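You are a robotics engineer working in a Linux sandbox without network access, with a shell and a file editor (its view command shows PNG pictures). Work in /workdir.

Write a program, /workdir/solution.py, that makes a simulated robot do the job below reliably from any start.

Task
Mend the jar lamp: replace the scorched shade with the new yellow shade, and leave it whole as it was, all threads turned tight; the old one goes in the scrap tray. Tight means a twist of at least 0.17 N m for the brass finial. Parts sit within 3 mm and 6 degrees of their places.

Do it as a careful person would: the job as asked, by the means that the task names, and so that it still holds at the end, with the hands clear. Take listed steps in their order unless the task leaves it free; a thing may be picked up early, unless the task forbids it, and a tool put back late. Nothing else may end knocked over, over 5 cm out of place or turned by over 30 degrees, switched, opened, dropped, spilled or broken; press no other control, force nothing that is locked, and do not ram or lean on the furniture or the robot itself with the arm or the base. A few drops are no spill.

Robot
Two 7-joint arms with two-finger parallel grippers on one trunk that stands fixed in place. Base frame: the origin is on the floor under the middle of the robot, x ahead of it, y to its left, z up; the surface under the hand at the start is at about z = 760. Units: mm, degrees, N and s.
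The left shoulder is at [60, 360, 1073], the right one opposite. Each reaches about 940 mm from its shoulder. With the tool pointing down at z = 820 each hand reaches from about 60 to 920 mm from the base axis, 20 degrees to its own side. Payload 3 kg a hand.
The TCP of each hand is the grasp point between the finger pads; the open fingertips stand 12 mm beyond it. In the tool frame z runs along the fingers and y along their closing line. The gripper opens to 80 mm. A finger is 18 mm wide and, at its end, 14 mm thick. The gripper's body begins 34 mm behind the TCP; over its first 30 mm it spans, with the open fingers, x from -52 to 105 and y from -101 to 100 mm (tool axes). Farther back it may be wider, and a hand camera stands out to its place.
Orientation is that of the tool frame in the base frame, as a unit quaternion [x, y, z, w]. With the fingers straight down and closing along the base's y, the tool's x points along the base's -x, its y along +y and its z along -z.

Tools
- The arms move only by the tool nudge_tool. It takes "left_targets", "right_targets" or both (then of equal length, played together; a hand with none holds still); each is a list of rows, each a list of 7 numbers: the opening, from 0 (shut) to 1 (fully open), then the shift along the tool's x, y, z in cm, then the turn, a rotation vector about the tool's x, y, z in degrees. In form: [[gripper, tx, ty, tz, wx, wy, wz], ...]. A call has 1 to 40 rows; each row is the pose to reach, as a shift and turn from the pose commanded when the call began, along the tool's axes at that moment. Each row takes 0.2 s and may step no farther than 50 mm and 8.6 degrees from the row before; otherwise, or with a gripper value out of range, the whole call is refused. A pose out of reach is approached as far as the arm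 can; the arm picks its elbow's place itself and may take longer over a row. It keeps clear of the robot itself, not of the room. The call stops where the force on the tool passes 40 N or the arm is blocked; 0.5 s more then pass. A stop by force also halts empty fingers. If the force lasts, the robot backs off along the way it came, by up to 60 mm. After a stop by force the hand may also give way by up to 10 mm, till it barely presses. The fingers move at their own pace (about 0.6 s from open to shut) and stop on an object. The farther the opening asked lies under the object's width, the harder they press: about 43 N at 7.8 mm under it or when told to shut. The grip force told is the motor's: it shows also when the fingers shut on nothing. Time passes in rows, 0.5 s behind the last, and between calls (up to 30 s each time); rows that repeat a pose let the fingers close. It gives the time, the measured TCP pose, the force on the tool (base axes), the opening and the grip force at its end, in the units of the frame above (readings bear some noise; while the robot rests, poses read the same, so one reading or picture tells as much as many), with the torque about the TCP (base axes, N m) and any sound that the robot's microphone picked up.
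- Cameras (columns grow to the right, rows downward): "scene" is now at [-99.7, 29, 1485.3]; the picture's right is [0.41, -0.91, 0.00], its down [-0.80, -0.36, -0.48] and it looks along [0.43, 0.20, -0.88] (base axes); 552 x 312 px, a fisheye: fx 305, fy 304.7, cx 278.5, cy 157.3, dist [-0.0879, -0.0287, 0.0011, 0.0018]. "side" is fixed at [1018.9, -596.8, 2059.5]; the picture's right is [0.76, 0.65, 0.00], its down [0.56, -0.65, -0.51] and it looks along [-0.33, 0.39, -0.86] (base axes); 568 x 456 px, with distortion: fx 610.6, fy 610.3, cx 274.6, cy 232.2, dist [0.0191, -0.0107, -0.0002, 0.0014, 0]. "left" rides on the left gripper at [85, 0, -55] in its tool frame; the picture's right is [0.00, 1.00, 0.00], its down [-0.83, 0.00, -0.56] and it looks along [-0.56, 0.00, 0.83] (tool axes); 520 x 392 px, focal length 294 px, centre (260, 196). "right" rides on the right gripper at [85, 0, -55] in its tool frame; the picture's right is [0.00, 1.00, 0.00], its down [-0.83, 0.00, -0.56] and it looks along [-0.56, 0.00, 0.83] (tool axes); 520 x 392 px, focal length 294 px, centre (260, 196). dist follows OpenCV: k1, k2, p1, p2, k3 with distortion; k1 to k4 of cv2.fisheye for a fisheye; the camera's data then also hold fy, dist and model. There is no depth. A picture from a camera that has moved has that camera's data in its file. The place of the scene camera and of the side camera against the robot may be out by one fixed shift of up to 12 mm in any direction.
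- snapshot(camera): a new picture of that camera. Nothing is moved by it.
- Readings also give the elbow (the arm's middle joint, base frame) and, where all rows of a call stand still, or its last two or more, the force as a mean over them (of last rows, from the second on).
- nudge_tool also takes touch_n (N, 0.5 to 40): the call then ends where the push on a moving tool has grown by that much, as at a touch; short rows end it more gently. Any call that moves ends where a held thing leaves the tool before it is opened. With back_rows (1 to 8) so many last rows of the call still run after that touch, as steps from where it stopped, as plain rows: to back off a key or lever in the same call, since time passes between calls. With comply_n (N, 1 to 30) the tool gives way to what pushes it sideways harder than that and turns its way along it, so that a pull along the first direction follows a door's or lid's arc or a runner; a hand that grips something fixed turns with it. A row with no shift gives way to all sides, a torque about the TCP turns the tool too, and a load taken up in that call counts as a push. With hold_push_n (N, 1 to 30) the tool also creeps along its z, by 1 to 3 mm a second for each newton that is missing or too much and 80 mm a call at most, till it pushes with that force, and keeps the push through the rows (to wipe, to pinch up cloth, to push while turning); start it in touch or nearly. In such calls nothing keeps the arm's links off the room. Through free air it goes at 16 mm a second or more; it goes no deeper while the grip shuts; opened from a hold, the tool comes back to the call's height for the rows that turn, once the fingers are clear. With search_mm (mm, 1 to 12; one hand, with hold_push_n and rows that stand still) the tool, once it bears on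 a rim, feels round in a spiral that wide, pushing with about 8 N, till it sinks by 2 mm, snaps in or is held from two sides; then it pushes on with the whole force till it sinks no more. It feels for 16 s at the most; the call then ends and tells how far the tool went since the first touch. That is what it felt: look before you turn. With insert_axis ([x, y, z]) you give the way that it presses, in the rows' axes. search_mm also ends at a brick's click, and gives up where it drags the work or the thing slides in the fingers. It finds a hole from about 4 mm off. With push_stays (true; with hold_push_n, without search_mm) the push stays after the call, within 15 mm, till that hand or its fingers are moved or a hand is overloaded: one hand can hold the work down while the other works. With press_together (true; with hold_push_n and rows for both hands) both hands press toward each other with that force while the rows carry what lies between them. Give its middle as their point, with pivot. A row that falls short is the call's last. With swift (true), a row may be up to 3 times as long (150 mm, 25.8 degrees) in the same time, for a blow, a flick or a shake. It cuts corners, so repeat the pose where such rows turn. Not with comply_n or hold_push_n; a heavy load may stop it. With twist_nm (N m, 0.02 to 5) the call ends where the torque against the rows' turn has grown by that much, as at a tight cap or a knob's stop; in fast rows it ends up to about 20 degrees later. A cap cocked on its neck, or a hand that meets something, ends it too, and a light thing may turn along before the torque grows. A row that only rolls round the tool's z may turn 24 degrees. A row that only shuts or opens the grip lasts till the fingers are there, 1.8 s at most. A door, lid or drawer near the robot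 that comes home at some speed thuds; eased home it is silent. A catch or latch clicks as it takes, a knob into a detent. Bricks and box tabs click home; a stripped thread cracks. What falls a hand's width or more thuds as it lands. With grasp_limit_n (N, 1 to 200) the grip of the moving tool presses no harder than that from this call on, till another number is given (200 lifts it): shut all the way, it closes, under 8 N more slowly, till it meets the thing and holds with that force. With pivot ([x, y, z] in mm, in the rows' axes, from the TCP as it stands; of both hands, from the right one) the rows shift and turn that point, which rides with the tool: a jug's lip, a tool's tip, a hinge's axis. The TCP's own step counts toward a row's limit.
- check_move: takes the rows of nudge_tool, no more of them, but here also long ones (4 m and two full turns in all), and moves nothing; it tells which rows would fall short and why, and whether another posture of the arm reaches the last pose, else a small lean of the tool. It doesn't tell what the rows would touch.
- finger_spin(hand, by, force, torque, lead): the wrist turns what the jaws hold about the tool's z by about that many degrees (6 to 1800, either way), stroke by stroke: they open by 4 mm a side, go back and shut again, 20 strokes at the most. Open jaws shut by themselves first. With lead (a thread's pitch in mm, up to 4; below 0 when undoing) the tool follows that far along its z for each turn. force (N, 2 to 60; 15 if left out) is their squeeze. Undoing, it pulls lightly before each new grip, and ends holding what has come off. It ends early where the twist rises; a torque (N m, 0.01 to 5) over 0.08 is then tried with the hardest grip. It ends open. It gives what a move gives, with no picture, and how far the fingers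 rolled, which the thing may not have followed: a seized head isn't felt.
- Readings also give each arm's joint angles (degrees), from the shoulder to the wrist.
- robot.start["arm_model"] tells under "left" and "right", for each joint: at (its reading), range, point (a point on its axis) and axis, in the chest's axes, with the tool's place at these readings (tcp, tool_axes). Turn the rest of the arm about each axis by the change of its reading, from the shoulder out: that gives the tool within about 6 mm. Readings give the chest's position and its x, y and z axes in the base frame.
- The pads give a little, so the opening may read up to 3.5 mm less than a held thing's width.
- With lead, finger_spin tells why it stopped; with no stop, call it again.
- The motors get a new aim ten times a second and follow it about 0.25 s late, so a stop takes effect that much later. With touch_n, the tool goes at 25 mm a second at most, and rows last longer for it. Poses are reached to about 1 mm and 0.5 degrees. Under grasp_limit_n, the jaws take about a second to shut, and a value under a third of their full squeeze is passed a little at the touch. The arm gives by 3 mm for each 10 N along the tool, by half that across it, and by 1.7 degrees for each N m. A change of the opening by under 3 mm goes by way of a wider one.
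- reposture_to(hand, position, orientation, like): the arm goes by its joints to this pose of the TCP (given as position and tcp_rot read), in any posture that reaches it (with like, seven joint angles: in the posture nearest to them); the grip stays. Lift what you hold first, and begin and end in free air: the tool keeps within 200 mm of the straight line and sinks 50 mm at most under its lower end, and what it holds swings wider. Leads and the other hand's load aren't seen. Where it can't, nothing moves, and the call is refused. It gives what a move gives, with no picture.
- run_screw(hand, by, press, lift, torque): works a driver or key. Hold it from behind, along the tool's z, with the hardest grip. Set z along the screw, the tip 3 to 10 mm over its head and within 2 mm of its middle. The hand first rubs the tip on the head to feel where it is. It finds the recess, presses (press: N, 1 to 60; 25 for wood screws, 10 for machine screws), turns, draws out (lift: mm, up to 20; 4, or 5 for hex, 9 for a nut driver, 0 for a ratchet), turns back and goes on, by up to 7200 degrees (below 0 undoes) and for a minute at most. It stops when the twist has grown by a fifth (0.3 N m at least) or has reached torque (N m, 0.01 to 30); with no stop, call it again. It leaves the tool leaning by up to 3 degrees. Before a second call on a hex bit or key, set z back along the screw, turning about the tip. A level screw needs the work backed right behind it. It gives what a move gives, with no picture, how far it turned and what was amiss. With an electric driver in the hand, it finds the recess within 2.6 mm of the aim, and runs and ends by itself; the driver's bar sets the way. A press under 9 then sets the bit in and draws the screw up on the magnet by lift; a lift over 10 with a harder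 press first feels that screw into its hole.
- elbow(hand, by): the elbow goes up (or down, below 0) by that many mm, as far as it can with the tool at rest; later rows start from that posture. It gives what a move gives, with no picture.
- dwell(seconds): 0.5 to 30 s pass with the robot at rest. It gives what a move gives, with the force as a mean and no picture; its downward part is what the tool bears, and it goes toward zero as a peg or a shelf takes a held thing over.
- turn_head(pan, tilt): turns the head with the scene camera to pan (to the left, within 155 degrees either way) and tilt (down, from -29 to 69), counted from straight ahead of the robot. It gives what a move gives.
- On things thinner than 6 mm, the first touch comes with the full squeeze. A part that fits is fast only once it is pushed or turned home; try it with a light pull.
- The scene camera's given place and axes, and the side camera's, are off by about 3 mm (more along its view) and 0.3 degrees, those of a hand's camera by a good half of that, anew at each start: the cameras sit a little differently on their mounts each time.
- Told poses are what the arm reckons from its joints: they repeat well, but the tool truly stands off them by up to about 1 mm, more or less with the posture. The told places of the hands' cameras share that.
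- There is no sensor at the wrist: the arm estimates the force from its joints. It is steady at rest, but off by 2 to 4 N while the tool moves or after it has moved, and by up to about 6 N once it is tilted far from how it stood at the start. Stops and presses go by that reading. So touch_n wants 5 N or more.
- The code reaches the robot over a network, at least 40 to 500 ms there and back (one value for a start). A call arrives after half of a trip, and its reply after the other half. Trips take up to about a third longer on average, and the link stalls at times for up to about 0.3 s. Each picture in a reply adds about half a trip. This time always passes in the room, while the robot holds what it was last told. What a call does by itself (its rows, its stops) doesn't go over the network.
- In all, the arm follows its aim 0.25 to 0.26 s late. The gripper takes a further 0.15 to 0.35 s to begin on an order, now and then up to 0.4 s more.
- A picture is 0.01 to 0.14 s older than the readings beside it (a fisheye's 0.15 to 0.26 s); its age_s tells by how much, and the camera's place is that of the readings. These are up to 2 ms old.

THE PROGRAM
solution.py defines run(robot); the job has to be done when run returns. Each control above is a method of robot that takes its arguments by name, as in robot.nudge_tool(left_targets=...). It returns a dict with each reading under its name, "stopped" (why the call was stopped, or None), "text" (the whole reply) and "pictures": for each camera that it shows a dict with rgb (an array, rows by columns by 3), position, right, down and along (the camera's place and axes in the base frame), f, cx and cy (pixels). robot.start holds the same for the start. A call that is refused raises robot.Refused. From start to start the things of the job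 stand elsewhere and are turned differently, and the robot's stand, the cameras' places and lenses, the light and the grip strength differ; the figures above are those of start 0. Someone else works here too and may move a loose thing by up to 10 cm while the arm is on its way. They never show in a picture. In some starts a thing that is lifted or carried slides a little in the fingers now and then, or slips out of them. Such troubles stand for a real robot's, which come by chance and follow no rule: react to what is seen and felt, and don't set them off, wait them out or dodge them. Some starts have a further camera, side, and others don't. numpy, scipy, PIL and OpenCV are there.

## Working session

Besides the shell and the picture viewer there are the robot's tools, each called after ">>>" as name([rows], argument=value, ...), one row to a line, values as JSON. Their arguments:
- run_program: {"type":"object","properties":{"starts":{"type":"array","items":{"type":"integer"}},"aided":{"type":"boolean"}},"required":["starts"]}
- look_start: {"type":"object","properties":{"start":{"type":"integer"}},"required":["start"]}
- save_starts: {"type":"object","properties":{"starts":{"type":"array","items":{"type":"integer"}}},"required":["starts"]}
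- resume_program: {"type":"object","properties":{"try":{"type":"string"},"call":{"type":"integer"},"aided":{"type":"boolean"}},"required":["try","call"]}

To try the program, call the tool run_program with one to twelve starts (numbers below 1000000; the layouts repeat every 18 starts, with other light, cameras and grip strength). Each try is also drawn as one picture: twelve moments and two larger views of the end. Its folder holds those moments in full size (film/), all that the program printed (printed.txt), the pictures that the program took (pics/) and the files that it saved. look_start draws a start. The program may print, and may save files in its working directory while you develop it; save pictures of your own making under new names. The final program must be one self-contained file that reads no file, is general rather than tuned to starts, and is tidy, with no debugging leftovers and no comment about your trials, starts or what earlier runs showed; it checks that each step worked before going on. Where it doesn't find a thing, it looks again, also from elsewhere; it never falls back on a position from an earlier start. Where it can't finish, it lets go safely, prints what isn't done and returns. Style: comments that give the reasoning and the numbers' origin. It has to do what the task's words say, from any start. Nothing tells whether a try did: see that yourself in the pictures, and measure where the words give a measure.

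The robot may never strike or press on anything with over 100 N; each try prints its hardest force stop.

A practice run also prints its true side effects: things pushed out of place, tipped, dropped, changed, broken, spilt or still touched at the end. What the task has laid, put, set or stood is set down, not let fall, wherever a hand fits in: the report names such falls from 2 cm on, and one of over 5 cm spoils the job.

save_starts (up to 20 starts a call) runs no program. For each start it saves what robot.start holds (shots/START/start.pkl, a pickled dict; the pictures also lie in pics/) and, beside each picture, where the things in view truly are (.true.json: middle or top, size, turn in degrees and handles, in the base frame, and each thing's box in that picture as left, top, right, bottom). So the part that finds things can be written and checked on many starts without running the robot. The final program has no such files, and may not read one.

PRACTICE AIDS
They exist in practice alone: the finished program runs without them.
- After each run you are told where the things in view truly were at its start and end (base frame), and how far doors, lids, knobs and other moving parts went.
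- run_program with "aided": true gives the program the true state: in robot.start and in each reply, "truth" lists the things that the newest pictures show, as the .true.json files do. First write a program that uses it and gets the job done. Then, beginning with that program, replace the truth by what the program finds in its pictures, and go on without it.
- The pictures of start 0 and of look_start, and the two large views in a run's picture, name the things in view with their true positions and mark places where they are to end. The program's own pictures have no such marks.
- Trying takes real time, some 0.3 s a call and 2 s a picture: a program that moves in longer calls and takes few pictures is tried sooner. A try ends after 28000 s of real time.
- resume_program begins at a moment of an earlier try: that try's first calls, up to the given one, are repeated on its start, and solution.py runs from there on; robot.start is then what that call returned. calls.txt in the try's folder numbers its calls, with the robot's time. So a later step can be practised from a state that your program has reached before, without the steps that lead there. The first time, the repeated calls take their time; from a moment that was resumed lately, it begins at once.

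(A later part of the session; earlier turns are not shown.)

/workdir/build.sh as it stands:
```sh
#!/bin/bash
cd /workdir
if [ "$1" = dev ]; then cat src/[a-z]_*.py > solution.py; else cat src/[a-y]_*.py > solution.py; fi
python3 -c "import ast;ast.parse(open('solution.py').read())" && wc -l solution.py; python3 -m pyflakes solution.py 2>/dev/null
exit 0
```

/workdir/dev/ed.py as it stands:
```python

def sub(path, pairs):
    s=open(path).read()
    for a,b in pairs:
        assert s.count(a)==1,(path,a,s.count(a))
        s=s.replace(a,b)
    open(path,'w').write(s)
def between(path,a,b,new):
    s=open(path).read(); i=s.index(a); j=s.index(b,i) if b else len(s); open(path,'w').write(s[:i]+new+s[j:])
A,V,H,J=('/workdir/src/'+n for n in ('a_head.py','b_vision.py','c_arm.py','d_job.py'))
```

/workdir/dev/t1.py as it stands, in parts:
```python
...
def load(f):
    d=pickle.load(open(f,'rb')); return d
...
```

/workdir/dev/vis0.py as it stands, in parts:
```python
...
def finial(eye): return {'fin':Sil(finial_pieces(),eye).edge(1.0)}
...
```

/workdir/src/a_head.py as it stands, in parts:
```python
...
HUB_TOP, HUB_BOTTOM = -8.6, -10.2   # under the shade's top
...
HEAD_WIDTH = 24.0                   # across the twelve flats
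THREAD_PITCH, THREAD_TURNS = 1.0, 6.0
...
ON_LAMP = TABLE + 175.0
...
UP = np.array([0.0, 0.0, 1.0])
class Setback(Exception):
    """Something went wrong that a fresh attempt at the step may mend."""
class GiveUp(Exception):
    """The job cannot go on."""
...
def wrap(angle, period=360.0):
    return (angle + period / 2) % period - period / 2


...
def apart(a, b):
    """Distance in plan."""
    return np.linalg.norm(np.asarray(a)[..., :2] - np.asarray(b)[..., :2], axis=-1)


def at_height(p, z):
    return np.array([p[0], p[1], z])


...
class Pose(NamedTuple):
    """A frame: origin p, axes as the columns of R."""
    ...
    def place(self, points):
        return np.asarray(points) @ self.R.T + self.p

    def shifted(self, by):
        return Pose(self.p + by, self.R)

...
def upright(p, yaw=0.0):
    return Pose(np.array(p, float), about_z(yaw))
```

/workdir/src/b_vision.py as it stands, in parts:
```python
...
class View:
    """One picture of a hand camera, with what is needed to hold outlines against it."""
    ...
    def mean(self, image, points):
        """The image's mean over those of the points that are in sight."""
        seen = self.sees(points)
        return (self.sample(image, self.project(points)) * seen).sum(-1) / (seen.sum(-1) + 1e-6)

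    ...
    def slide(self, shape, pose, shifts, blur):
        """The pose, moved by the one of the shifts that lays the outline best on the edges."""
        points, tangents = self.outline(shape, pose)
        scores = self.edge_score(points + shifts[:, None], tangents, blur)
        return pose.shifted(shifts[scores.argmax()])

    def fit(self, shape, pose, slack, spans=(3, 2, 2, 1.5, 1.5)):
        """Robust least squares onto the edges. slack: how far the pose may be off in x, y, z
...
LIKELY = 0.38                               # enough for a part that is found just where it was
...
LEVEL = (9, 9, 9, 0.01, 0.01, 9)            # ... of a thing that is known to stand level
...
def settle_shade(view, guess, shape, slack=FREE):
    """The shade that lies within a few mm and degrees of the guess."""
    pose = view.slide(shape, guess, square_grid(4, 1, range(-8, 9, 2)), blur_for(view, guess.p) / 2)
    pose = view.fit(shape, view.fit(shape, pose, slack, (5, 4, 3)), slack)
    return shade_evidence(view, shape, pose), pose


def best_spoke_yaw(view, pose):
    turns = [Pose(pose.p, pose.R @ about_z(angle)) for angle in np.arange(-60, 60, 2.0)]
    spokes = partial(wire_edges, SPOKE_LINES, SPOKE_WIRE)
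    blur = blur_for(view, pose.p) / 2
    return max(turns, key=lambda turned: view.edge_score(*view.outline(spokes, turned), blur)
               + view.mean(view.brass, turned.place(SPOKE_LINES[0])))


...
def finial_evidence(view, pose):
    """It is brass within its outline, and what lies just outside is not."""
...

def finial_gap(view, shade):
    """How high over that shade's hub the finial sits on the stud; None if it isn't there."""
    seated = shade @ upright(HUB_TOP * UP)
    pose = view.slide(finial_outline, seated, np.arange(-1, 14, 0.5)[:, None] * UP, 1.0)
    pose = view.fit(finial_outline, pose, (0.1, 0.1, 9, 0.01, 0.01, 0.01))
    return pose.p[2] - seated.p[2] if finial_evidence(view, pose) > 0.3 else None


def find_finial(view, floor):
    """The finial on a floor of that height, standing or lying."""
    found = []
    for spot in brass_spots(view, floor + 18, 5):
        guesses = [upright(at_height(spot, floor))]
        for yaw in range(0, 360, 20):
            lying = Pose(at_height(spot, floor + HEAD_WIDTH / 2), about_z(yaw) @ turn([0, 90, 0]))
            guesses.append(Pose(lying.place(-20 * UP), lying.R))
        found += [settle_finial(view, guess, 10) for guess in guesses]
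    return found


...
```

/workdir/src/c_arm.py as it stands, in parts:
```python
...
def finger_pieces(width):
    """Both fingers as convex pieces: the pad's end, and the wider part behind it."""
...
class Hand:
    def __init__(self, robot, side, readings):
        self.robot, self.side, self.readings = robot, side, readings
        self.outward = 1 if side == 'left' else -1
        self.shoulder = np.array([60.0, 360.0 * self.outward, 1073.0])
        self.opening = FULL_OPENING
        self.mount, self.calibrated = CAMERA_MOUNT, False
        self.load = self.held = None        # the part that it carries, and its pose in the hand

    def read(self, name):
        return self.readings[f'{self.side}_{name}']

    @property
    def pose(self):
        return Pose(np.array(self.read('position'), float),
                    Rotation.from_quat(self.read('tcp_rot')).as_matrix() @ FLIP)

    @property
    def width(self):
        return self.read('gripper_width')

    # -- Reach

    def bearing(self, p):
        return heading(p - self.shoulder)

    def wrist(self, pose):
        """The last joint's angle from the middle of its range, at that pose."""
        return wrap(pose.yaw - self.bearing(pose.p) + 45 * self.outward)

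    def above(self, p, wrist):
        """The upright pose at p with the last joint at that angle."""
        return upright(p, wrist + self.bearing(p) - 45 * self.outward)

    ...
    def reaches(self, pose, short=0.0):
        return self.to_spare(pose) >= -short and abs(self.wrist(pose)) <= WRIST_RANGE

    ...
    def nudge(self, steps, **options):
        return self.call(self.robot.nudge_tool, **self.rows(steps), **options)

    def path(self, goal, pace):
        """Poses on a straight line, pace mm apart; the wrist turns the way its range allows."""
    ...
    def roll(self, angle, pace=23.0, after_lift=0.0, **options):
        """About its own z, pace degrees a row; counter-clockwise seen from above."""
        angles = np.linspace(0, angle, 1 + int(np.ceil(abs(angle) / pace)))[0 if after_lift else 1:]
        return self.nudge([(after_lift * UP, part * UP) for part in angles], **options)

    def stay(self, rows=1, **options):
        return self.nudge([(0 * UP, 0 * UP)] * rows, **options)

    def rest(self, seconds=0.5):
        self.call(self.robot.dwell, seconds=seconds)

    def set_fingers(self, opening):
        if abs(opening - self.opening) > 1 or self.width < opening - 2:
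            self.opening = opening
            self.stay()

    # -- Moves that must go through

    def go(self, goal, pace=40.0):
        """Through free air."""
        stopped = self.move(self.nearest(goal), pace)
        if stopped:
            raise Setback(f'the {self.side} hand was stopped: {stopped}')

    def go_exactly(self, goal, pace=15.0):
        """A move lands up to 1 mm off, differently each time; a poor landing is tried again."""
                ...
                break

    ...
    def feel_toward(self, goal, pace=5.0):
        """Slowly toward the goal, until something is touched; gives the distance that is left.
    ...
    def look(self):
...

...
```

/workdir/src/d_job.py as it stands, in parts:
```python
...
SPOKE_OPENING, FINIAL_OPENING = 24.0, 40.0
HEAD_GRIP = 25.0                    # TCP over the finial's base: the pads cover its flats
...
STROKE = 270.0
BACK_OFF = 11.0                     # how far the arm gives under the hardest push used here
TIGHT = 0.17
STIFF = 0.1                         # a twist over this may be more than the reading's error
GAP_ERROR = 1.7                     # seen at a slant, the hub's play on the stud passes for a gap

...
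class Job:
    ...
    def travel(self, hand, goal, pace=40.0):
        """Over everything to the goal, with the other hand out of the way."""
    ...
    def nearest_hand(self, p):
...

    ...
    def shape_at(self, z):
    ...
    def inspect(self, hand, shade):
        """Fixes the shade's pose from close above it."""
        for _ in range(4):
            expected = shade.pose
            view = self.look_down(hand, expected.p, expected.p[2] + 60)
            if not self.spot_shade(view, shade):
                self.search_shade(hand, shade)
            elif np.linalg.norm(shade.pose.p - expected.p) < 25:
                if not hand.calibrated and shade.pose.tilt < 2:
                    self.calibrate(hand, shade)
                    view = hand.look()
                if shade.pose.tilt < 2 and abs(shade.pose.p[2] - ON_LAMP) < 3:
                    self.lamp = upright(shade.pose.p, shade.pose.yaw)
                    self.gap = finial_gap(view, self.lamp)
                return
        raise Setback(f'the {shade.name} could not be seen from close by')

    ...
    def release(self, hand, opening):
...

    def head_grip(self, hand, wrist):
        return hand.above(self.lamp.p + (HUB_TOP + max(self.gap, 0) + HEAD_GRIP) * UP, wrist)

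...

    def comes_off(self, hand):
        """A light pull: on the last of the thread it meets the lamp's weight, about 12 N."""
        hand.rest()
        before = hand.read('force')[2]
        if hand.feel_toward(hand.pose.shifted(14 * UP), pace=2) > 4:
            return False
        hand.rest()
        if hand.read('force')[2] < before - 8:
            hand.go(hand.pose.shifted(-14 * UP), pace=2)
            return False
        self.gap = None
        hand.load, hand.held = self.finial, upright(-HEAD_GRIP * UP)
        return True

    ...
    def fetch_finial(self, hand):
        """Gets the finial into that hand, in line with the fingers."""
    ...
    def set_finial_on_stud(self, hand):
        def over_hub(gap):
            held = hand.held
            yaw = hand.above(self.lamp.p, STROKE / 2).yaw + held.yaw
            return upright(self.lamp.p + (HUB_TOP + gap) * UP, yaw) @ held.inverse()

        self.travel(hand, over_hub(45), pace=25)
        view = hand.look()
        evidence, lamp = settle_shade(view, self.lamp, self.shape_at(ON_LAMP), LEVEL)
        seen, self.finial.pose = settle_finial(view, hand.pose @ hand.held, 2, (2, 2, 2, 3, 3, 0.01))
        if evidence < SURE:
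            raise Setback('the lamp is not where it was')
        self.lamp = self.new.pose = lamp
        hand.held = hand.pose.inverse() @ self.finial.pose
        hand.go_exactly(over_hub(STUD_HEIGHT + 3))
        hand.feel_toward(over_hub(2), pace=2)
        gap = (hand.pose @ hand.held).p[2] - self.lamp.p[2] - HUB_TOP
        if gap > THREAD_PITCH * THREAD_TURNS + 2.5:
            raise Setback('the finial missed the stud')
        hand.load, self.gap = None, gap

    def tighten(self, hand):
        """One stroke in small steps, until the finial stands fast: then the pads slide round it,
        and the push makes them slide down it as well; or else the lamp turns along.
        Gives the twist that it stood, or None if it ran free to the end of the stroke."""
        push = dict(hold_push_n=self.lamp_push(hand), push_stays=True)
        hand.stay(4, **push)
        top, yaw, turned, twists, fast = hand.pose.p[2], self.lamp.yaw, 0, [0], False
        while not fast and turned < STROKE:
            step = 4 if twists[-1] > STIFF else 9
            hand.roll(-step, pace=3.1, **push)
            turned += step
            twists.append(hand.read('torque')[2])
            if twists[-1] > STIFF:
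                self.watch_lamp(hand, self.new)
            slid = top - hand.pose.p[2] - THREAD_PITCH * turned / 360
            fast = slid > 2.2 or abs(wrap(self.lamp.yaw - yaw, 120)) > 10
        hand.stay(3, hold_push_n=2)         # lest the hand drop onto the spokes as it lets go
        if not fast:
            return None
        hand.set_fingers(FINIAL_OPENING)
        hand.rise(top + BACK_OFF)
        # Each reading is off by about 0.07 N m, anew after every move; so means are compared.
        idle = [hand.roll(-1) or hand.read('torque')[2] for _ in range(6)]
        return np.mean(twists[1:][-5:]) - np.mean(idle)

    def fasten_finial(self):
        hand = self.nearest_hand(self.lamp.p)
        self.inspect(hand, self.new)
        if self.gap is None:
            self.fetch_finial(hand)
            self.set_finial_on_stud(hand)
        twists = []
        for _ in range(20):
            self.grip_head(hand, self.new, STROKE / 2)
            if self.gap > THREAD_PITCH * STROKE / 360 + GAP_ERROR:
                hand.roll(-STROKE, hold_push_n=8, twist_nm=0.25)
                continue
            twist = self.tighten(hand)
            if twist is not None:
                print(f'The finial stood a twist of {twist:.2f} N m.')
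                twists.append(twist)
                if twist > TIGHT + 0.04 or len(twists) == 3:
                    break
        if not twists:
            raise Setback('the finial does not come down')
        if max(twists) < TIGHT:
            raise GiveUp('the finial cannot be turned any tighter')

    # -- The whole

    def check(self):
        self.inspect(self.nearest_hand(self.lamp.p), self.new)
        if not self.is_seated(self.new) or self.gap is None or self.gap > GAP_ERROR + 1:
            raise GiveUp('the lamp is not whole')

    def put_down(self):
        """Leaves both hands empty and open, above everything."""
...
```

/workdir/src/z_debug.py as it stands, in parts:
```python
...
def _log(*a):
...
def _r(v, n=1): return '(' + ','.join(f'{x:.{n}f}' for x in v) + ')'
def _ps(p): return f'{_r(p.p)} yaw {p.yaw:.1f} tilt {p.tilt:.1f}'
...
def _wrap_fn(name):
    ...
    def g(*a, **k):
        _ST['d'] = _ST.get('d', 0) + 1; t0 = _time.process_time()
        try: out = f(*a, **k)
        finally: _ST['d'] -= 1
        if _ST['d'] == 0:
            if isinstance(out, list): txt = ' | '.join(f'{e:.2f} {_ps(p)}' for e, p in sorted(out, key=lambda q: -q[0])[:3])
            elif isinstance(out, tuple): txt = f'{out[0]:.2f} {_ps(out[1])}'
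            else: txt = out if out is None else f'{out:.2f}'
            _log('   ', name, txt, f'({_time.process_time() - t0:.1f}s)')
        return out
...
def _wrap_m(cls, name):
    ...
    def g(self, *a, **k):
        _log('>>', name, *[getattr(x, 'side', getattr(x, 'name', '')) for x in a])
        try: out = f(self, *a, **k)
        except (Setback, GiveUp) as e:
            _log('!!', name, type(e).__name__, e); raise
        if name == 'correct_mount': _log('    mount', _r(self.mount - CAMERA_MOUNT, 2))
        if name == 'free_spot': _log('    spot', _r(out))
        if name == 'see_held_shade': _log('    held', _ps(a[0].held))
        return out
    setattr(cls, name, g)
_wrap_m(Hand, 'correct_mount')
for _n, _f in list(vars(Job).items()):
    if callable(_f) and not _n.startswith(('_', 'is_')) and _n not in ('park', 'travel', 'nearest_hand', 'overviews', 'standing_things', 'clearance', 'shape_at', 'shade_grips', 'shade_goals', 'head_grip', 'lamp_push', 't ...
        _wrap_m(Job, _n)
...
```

>>> resume_program(try="020_start17", call=387, aided=true)

```text
start 17: the program ran to its end; ended at 847 s after 302 calls; force stops 0; side effects: none; picture: runs/022_start17/film.png
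truly, at the start (base frame, mm): blue jar lamp middle [749.0, 0.0, 849.0], turned -127.0 degrees; yellow shade middle [650.0, 354.0, 805.0], turned 141.0 degrees; brass finial middle [749.0, 0.0, 944.0], turned -127.0 degrees; scorched shade middle [749.0, 0.0, 890.0], turned -127.0 degrees; scrap tray top [748.0, -321.0, 764.0], turned -84.0 degrees
truly, at the end (base frame, mm): blue jar lamp middle [755.0, 3.0, 849.0], turned -137.0 degrees; yellow shade middle [756.0, 3.0, 890.0], turned -18.0 degrees; brass finial middle [755.0, 3.0, 944.0], turned 139.0 degrees; scorched shade middle [750.0, -320.0, 809.0], turned 75.0 degrees; clothes peg middle [919.0, -125.0, 765.0], turned 78.0 degrees; peg lever middle [926.0, -123.0, 765.0], turned to -0.0 degrees (shut 0.0, open 15.0); clothes peg middle [1057.0, 11.0, 910.0], turned 16.0 degrees; peg lever middle [1062.0, 6.0, 907.0], turned to 7.3 degrees (shut 0.0, open 15.0); peg lever middle [998.0, -79.0, 765.0], turned to -0.0 degrees (shut 0.0, open 15.0); clothes peg middle [1053.0, 21.0, 846.0], turned 19.0 degrees; clothes peg middle [998.0, -71.0, 765.0], turned -31.0 degrees; peg lever middle [1058.0, 15.0, 847.0], turned to 7.3 degrees (shut 0.0, open 15.0); clothes peg middle [984.0, -155.0, 765.0], turned 0.0 degrees; clothes peg middle [990.0, -162.0, 774.0], turned 22.0 degrees; peg lever middle [988.0, -161.0, 765.0], turned to -0.0 degrees (shut 0.0, open 15.0); peg lever middle [996.0, -166.0, 774.0], turned to -0.0 degrees (shut 0.0, open 15.0)
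truly, parts that move: peg lever turns from 0 (shut) to 15 (open) degrees: -0 at the start, -0 to -0 on the way, -0 at the end; peg lever turns from 0 (shut) to 15 (open) degrees: 7.3 at the start, 7.3 to 7.3 on the way, 7.3 at the end; peg lever turns from 0 (shut) to 15 (open) degrees: -0 at the start, -0 to -0 on the way, -0 at the end; peg lever turns from 0 (shut) to 15 (open) degrees: 7.3 at the start, 7.3 to 7.3 on the way, 7.3 at the end; peg lever turns from 0 (shut) to 15 (open) degrees: -0 at the start, -0 to -0 on the way, -0 at the end; peg lever turns from 0 (shut) to 15 (open) degrees: -0 at the start, -0 to -0 on the way, -0 at the end
(1.2, 0, 0) adm -9 lamp 0.0 (0,0,0) rel 276.0 246.0 sunk 2.6 (-1,3) (-2,1)0.26 (-1,-1)0.32 (-1,-0)0.34 (-0,-0)0.45 (-4,0)0.25 (-0,-1)0.46
adm 9 lamp 0.0 (0,0,0) rel 246.0 290.0 sunk 0.1 
(1.2, 0, 0) none -9 lamp -1.0 (0,0,0) rel 290.0 247.0 sunk 2.9 (-3,2) (-4,3)0.09 (-1,3)0.22 (1,2)0.15 (1,2)0.23 (1,-0)0.40 (0,1)0.50 (2,-1)0.28 (-1,-2)0.44
adm 9 lamp 0.0 (0,0,0) rel 247.0 291.0 sunk 0.0 
(1.2, 0, 0) comply -9 lamp -1.0 (-1,0,0) rel 291.0 246.0 sunk 2.3 (2,-2) (0,-2)0.08 (-0,-0)0.17 (-0,-2)0.19 (0,-2)0.39 (-1,-2)0.48 (1,-2)0.48 (1,-4)0.35 (0,-1)0.54
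adm 9 lamp 0.0 (0,0,0) rel 247.0 291.0 sunk 0.0 
(0, 1.2, 0) adm -9 lamp 0.0 (0,0,0) rel 291.0 246.0 sunk 2.6 (0,0) (-1,-1)0.20 (-1,-0)0.26 (-1,-1)0.22 (0,-0)0.27 (-3,-2)0.50 (-1,-1)0.42 (-2,-1)0.32 (-1,-0)0.55
adm 9 lamp 0.0 (0,0,0) rel 246.0 291.0 sunk 0.0 
(-0.8, 0.3, 0) none -9 lamp -2.0 (1,1,0) rel 291.0 246.0 sunk 2.7 (-3,2) (-3,3)0.13 (-2,2)0.08 (-4,4)0.22 (-2,3)0.23 (-2,4)0.37 (-0,2)0.52 (2,0)0.48 (2,2)0.54
adm 9 lamp 0.0 (0,0,0) rel 246.0 276.0 sunk 1.5 
(-1.2, -1, 0) adm -9 lamp -1.0 (0,0,0) rel 277.0 246.0 sunk 3.0 (-1,1) (-1,1)0.28 (-3,2)0.21 (2,2)0.36 (-2,3)0.45 (-3,1)0.49 (0,2)0.54 (-1,2)0.52
adm 9 lamp 0.0 (0,0,0) rel 246.0 277.0 sunk 1.7 
(0, 1.2, 0) comply -9 lamp 0.0 (0,0,0) rel 277.0 244.0 sunk 2.8 (-4,-1) (-2,-4)0.15 (-1,-5)0.30 (0,-3)0.41 (-1,-4)0.52 (-1,-3)0.49 (0,-4)0.48 (-2,-4)0.54
adm 9 lamp 0.0 (0,0,0) rel 244.0 276.0 sunk 1.6
```

```bash
cd /workdir && cat >> dev/ld.py <<'E'
def new_view(f):
    d=pickle.load(open(f,'rb')); hp=Pose(*d['hand'])
    v=View(d['pic'],d['eye'],[hp.place(p) for p in finger_pieces(d['width'])]); v.rgb=np.asarray(d['pic']['rgb']); v.hand=hp; v.width=d['width']
    return v,d['truth']
E
cat > dev/t10.py <<'E'
from ld import *
import re
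from multiprocessing import Pool
def job(run):
    out=[]; L=open(run+'/log.txt').read().split('\n')
    for i,l in enumerate(L):
        m=re.search(r'snapshot \w+ view (\d+)',l)
        if not m: continue
        blk=' '.join(L[i+1:i+7]); blk=blk.split('#')[0]
        s=re.search(r'settle_shade (\S+) \((.*?)\) yaw (\S+).*finial_gap (-?\d\S+)',blk)
        if not s: continue
        v,T=new_view(f'{run}/view_{int(m[1]):03d}.pkl')
        if v.width<30: continue
        shade=upright(eval(s[2]),float(s[3])); f=np.array(T['brass finial']['centre'],float)
        seated=shade@upright(HUB_TOP*UP); row=[*(v.hand.R.T@(shade.p-f))[:2],float(s[4])-(f[2]-944.3)]
        for sl in (0.5,1.0):
            pose=v.slide(finial_outline,seated,np.arange(-1,14,0.5)[:,None]*UP,1.0)
            pose=v.fit(finial_outline,pose,(sl,sl,9,.01,.01,.01))
            row+=[*(v.hand.R.T@(pose.p-f))[:2],pose.p[2]-seated.p[2]-(f[2]-944.3)]
        out.append(row)
    return np.array(out)
runs=sorted(glob.glob('/workdir/runs/020_start*'))
R=Pool(8).map(job,runs)
np.set_printoptions(precision=2,suppress=True,linewidth=150)
for r,a in zip(runs,R): print(r[-7:],len(a),np.sqrt((a**2).mean(0)))
a=np.vstack(R); print(a.mean(0)); print(a.std(0)); print(abs(a).max(0))
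E
cd dev && OMP_NUM_THREADS=1 python3 t10.py; nproc
```

```text
_start1 20 [0.58 1.   0.71 0.65 0.43 0.76 0.84 0.44 0.84]
start11 9 [0.32 0.33 0.67 0.41 0.39 0.73 0.44 0.39 0.76]
start13 19 [0.56 0.89 0.42 0.47 0.53 0.39 0.42 0.53 0.41]
start15 19 [0.26 0.35 1.   0.27 0.41 1.01 0.37 0.42 0.98]
start16 19 [0.66 0.97 0.55 0.48 0.46 0.62 0.5  0.45 0.69]
start17 19 [0.58 1.01 0.91 0.53 0.49 0.83 0.52 0.49 0.84]
_start3 9 [0.47 0.27 0.57 0.52 0.24 0.62 0.55 0.24 0.64]
_start5 21 [0.33 0.63 0.83 0.29 0.4  0.64 0.34 0.37 0.61]
_start6 19 [0.77 0.6  0.4  0.62 0.33 0.35 0.6  0.31 0.4 ]
_start7 19 [0.5  0.51 0.88 0.43 0.76 0.84 0.46 0.79 0.74]
_start8 19 [0.86 0.72 1.08 1.01 0.37 1.01 1.14 0.38 0.91]
_start9 19 [0.55 1.03 0.52 0.43 0.52 0.53 0.4  0.51 0.56]
[-0.1  -0.08  0.56 -0.07 -0.02  0.55 -0.03 -0.02  0.53]
[0.57 0.77 0.5  0.54 0.47 0.47 0.6  0.47 0.49]
[2.12 1.76 1.75 1.68 1.31 1.6  1.67 1.35 1.69]
2
```

```bash
cd /workdir && for s in 1 6 8 15; do echo "== $s"; python3 - <<E
import re
last=None;y=None;meth=None
for l in open('runs/020_start$s/log.txt'):
    if '>> fasten' in l: break
    if '>>' in l and 'watch' not in l: meth=l.split()[-3:] if 0 else l.split('>>')[1].split()[0]
    if '#' in l: last=l
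    m=re.search(r'TRUTH blue jar lamp \(\[(.*?)\], (\S+),',l)
    if m:
        if y is not None and abs(float(m[2])-y)>=2: print(meth,y,'->',m[2],re.sub(r' +',' ',last)[:120])
        y=float(m[2])
E
done
```

```text
== 1
grip_head -84.0 -> -82.0 [ 68.6] #44 r 12 rows (0.0,0.0,0.0,0.0,0.0,0.0,-270.0) -> (638.5,-61.6,954.2) yaw -152.8 tilt 0.2 F (-0.6,-1.2,2.2) Tz 0
grip_head -81.0 -> -77.0 [ 123.8] #81 r 12 rows (0.0,0.0,0.0,0.0,0.0,0.0,-270.0) -> (634.2,-61.5,957.5) yaw -151.8 tilt 0.2 F (-2.0,1.1,2.4) Tz -
grip_head -77.0 -> -74.0 [ 135.0] #88 r 12 rows (0.0,0.0,0.0,0.0,0.0,0.0,-270.0) -> (632.3,-61.0,958.3) yaw -152.2 tilt 0.3 F (-0.6,0.6,3.3) Tz -
== 6
grip_head -162.0 -> -159.0 [ 136.8] #86 l 12 rows (0.0,0.0,0.0,0.0,0.0,0.0,-270.0) -> (585.4,37.4,958.1) yaw 58.6 tilt 0.0 F (-0.9,-3.5,1.4) Tz 0.0
== 8
grip_head -66.0 -> -63.0 [ 137.4] #79 r 12 rows (0.0,0.0,0.0,0.0,0.0,0.0,-270.0) -> (695.6,-87.8,958.0) yaw -156.9 tilt 0.3 F (-0.3,-4.6,1.6) Tz 
== 15
grip_head -43.0 -> -41.0 [ 132.3] #70 r 12 rows (0.0,0.0,0.0,0.0,0.0,0.0,-270.0) -> (674.0,-46.1,956.9) yaw -152.6 tilt 0.2 F (-1.1,-0.7,3.8) Tz 
```

```bash
cd /workdir && python3 - <<'E'
import sys; sys.path.insert(0,'dev')
from ed import *
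between(V,'def finial_gap(','def find_finial(','''def find_finial_on_stud(view, shade):
    """The finial's pose over that shade's hub; None if it isn't there."""
    seated = shade @ upright(HUB_TOP * UP)
    pose = view.slide(finial_outline, seated, np.arange(-1, 14, 0.5)[:, None] * UP, 1.0)
    pose = view.fit(finial_outline, pose, (0.5, 0.5, 9, 0.01, 0.01, 0.01))
    return pose if finial_evidence(view, pose) > 0.3 else None


''')
sub(H,[("""        self.load = self.held = None        # the part that it carries, and its pose in the hand
""","""        self.load = self.held = None        # the part that it carries, and its pose in the hand
        self.idle = np.zeros(4)             # what force and twist read with no load
"""),
("""    # -- Reach
""","""    @property
    def strain(self):
        \"\"\"The force on the hand and, last, the twist about the vertical.\"\"\"
        return np.array([*self.read('force'), self.read('torque')[2]]) - self.idle

    # -- Reach
"""),
("""    # -- Moves that must go through
""","""    def tare(self):
        \"\"\"The readings are off by a part that goes with the posture (up to 0.25 N m) and one that
        is new after every move (about 0.07 N m). The mean over some moves finds the first.\"\"\"
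        samples = []
        for _ in range(10):
            self.roll(-1)
            samples.append(self.strain)
        self.idle = self.idle + np.mean(samples, 0)

    def bear_down(self, angle=0.0):
        \"\"\"Rolls by a small angle while it pushes what it grips onto the table, to keep that from
        turning along. Half of the grip force is as much as the pads carry besides a twist.
        A force from the side would rock a tall thing onto its edge, where it turns easily;
        so the hand gives way to that, by a little less than the arm's 0.15 mm a newton.\"\"\"
        aside = self.pose.R.T @ at_height(0.1 * self.strain, 0)
        self.nudge([(aside, share * angle * UP) for share in (1 / 3, 2 / 3, 1)], push_stays=True,
                   hold_push_n=float(np.clip(self.read('grip_force') / 2, 8, 18)))

    def ease_off(self):
        \"\"\"Ends a push, which would else drive the hand down as the fingers open.\"\"\"
        self.stay(3, hold_push_n=2)

    # -- Moves that must go through
""")])
between(J,'    def head_grip(','    def comes_off(','''    def see_stud(self, view):
        """Notes whether the finial is on the lamp in the view, and how far over the hub."""
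        pose, self.gap = find_finial_on_stud(view, self.lamp), None
        if pose:
            self.finial.pose, self.gap = pose, max(pose.p[2] - self.lamp.p[2] - HUB_TOP, 0)

    def watch_lamp(self, hand, shade):
        """A look from where the hand is: the lamp's place and turn, and the finial on it."""
        view = hand.look()
        guess = best_spoke_yaw(view, self.lamp)     # a shade spins freely once the finial is loose
        evidence, pose = settle_shade(view, guess, self.shape_at(ON_LAMP), LEVEL)
        if evidence > LIKELY:
            self.lamp = shade.pose = pose
            self.see_stud(view)
        if evidence < LIKELY or self.gap is None:
            raise Setback('the lamp is not as it was a moment ago')

    def head_grip(self, hand, wrist):
        height = self.lamp.p[2] + HUB_TOP + self.gap + HEAD_GRIP
        return hand.above(at_height(self.finial.pose.p, height), wrist)

    def grip_head(self, hand, shade, wrist, tare=False):
        """Shuts the fingers on the finial on the lamp, well centred lest they drag the lamp."""
        hand.set_fingers(FINIAL_OPENING)
        if np.linalg.norm(hand.pose.p - self.head_grip(hand, wrist).p) < 6:
            # After a push the arm's aim lies deeper than the hand, and the next move goes there.
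            hand.roll(wrist - hand.wrist(hand.pose), after_lift=BACK_OFF)
        else:
            self.travel(hand, self.head_grip(hand, wrist).shifted(30 * UP))
        self.watch_lamp(hand, shade)
        if tare:
            hand.tare()
        goal = self.head_grip(hand, wrist)
        if not hand.reaches(goal, short=4):
            raise GiveUp('the finial is out of reach')
        if hand.pose.p[2] > goal.p[2] + 20 and hand.feel_toward(goal.shifted(5 * UP)) > 4:
            raise Setback('the fingers met something beside the finial')
        hand.go_exactly(goal)
        hand.set_fingers(0)
        if abs(hand.width - HEAD_WIDTH) > 3:
            raise Setback("the fingers are not on the finial's head")

    def loosen(self, hand, angle):
        """The first degrees of a stroke, while the finial may still be tight."""
        yaw = self.lamp.yaw
        for step in (0, 0, 0, *[angle / 4] * 4):
            hand.bear_down(step)
        hand.ease_off()
        self.watch_lamp(hand, self.old)
        if abs(wrap(self.lamp.yaw - yaw, 120)) > angle / 2:
            hand.roll(-wrap(self.lamp.yaw - yaw, 120), pace=4)
            raise Setback('the lamp turned along with the finial')

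    def unscrew(self, hand):
        for count in range(20):
            self.grip_head(hand, self.old, -STROKE / 2, tare=count == 0)
            gap, slowly = self.gap, 28 * (count == 0)
            if slowly:
                self.loosen(hand, slowly)
            hand.roll(STROKE - slowly)
            if gap > THREAD_PITCH * THREAD_TURNS - 0.5 and self.comes_off(hand):
                return
        raise Setback('the finial does not come off')

''')
between(J,'    def tighten(self, hand):','    # -- The whole','''    def tighten(self, hand):
        """One stroke in small steps, until the twist is twice what is asked. With a weak grip the
        pads slide before that, which shows as the push makes them slide down as well; or else
        the lamp turns along. Gives the twist reached; None if the finial ran free to the end."""
        for _ in range(3):
            hand.bear_down()
        top, yaw, turned, twists = hand.pose.p[2], self.lamp.yaw, 0, [0.0]
        reached = None
        while reached is None and turned < STROKE:
            before, step = hand.pose.p, 5 if twists[-1] > STIFF else 9
            hand.bear_down(-step)
            turned += step
            twists.append(hand.strain[3])
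            if twists[-1] > STIFF or apart(hand.pose.p, before) > 1:
                self.watch_lamp(hand, self.new)
            slid = top - hand.pose.p[2] - THREAD_PITCH * turned / 360
            if (np.mean(twists[-4:]) > 2 * TIGHT or slid > 2.5
                    or abs(wrap(self.lamp.yaw - yaw, 120)) > 8):
                reached = np.mean(twists[1:][-4:])
        hand.ease_off()
        return reached

    def fasten_finial(self):
        hand = self.nearest_hand(self.lamp.p)
        self.inspect(hand, self.new)
        if self.gap is None:
            self.fetch_finial(hand)
            self.set_finial_on_stud(hand)
        for _ in range(12):
            self.grip_head(hand, self.new, STROKE / 2)
            if self.gap < THREAD_PITCH * STROKE / 360 + GAP_ERROR:
                break
            hand.roll(-STROKE, hold_push_n=8, twist_nm=0.25)
        else:
            raise Setback('the finial does not come down')
        twists = []
        for count in range(8):
            self.grip_head(hand, self.new, STROKE / 2, tare=count == 0 or bool(twists))
            twists += filter(None, [self.tighten(hand)])
            if len(twists) == 3 or max(twists, default=0) > TIGHT + TWIST_MARGIN:
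                break
        self.release(hand, FINIAL_OPENING)
        if max(twists, default=0) < TIGHT:
            raise GiveUp('the finial does not get tight')
        print(f'The finial stood a twist of {max(twists):.2f} N m.')

''')
sub(J,[("                    self.gap = finial_gap(view, self.lamp)\n","                    self.see_stud(view)\n"),
("STIFF = 0.1                         # a twist over this may be more than the reading's error\n",
"TWIST_MARGIN = 0.08                 # twice the error of a mean of four readings\nSTIFF = 0.13                        # a single reading over this is seldom a mere error\n"),
("        hand.load, self.gap = None, gap\n","        hand.load, self.gap, self.finial.pose = None, gap, hand.pose @ hand.held\n")])
sub('/workdir/src/z_debug.py',[("else: txt = out if out is None else f'{out:.2f}'","else: txt = out"),
("            elif isinstance(out, tuple):","            elif isinstance(out, Pose): txt = _ps(out)\n            elif isinstance(out, tuple):"),
("_wrap_m(Hand, 'correct_mount')","_wrap_m(Hand, 'correct_mount'); _wrap_m(Hand, 'tare')"),
("        if name == 'free_spot'","        if name == 'tare': _log('    idle', _r(self.idle, 2))\n        if name == 'tighten': _log('    reached', out)\n        if name == 'free_spot'"),
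("'head_grip', ","'head_grip', 'see_stud', ")])
E
./build.sh dev
```

```text
1579 solution.py
```

```bash
cd /workdir && ls && wc -l src/*.py && cat build.sh && cat src/a_head.py
```

```text
build.sh
dev
pics
runs
shots
solution.py
src
start0
v
  121 src/a_head.py
  457 src/b_vision.py
  224 src/c_arm.py
  691 src/d_job.py
   86 src/z_debug.py
 1579 total
#!/bin/bash
cd /workdir
if [ "$1" = dev ]; then cat src/[a-z]_*.py > solution.py; else cat src/[a-y]_*.py > solution.py; fi
python3 -c "import ast;ast.parse(open('solution.py').read())" && wc -l solution.py; python3 -m pyflakes solution.py 2>/dev/null
exit 0
"""Mend the jar lamp: finial off, scorched shade to the tray, yellow shade on, finial tight.

Everything is found with the two hand cameras by fitting the outlines of the parts to the edges
in a picture. Every step begins with empty hands and a look, and ends with a look that checks it,
so a step that meets trouble (a thing moved, slid or slipped) can simply be begun again.

Lengths are in mm, angles in degrees, forces in N and torques in N m, all in the base frame.
"""
from dataclasses import dataclass
from functools import partial
from itertools import chain, product
from typing import NamedTuple

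import cv2
import numpy as np
from scipy.spatial.transform import Rotation

# ---- The parts. Sizes are measured from pictures; only the table's height is given by the task.
TABLE = 760.0
SHADE_RADIUS, SHADE_HEIGHT = 71.0, 90.0
RIM_WIRE = 1.7                      # radius of the bound wire that forms either rim
SPOKE_WIRE = 1.5                    # radius of the three spokes
SPOKE_ENDS = ((12.0, -8.4), (69.3, -2.9))   # (radius, height under the top) at hub and at rim
HUB_RADIUS, HUB_HOLE = 12.2, 3.5
HUB_TOP, HUB_BOTTOM = -8.6, -10.2   # under the shade's top
SADDLE_THICKNESS = 3.0              # the disc on the harp that the hub lies on; as wide as the hub
STUD_RADIUS, STUD_HEIGHT = 3.2, 14.0
JAR_RADIUS, JAR_MIDDLE = 54.0, 40.0
HARP_RADIUS = 32.0
NECK_PROFILE = ((8.0, 0.0), (8.0, 15.4))    # the finial, as (radius, height over its base)
HEAD_PROFILE = ((12.25, 15.4), (12.25, 29.3), (7.0, 33.3), (1.0, 35.4))
HEAD_WIDTH = 24.0                   # across the twelve flats
THREAD_PITCH, THREAD_TURNS = 1.0, 6.0
TRAY_HALF, TRAY_WALL, TRAY_HEIGHT, TRAY_FLOOR = 100.0, 5.0, 40.0, 4.0

# Heights of a shade's top where it can stand, and of the saddle.
ON_TABLE = TABLE + SHADE_HEIGHT
IN_TRAY = ON_TABLE + TRAY_FLOOR
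ON_LAMP = TABLE + 175.0
SADDLE = ON_LAMP + HUB_BOTTOM

UP = np.array([0.0, 0.0, 1.0])


class Setback(Exception):
    """Something went wrong that a fresh attempt at the step may mend."""


class GiveUp(Exception):
    """The job cannot go on."""


# ---- Geometry

def unit(v):
    return v / np.maximum(np.linalg.norm(v, axis=-1, keepdims=True), 1e-9)


def wrap(angle, period=360.0):
    return (angle + period / 2) % period - period / 2


def turn(vector):
    return Rotation.from_rotvec(vector, degrees=True).as_matrix()


def turn_vector(matrix):
    return Rotation.from_matrix(matrix).as_rotvec(degrees=True)


def about_z(angle):
    return turn(angle * UP)


def heading(v):
    return float(np.degrees(np.arctan2(v[1], v[0])))


def apart(a, b):
    """Distance in plan."""
    return np.linalg.norm(np.asarray(a)[..., :2] - np.asarray(b)[..., :2], axis=-1)


def at_height(p, z):
    return np.array([p[0], p[1], z])


def square_grid(half, step, heights=(0.0,)):
    ticks = np.arange(-half, half + 1e-6, step)
    return np.stack(np.meshgrid(ticks, ticks, heights), -1).reshape(-1, 3)


class Pose(NamedTuple):
    """A frame: origin p, axes as the columns of R."""
    p: np.ndarray
    R: np.ndarray

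    def __matmul__(self, other):
        return Pose(self.p + self.R @ other.p, self.R @ other.R)

    def inverse(self):
        return Pose(-self.R.T @ self.p, self.R.T)

    def place(self, points):
        return np.asarray(points) @ self.R.T + self.p

    def shifted(self, by):
        return Pose(self.p + by, self.R)

    @property
    def yaw(self):
        return heading(self.R[:, 0])

    @property
    def tilt(self):
        return float(np.degrees(np.arccos(np.clip(self.R[2, 2], -1, 1))))


def upright(p, yaw=0.0):
    return Pose(np.array(p, float), about_z(yaw))
```

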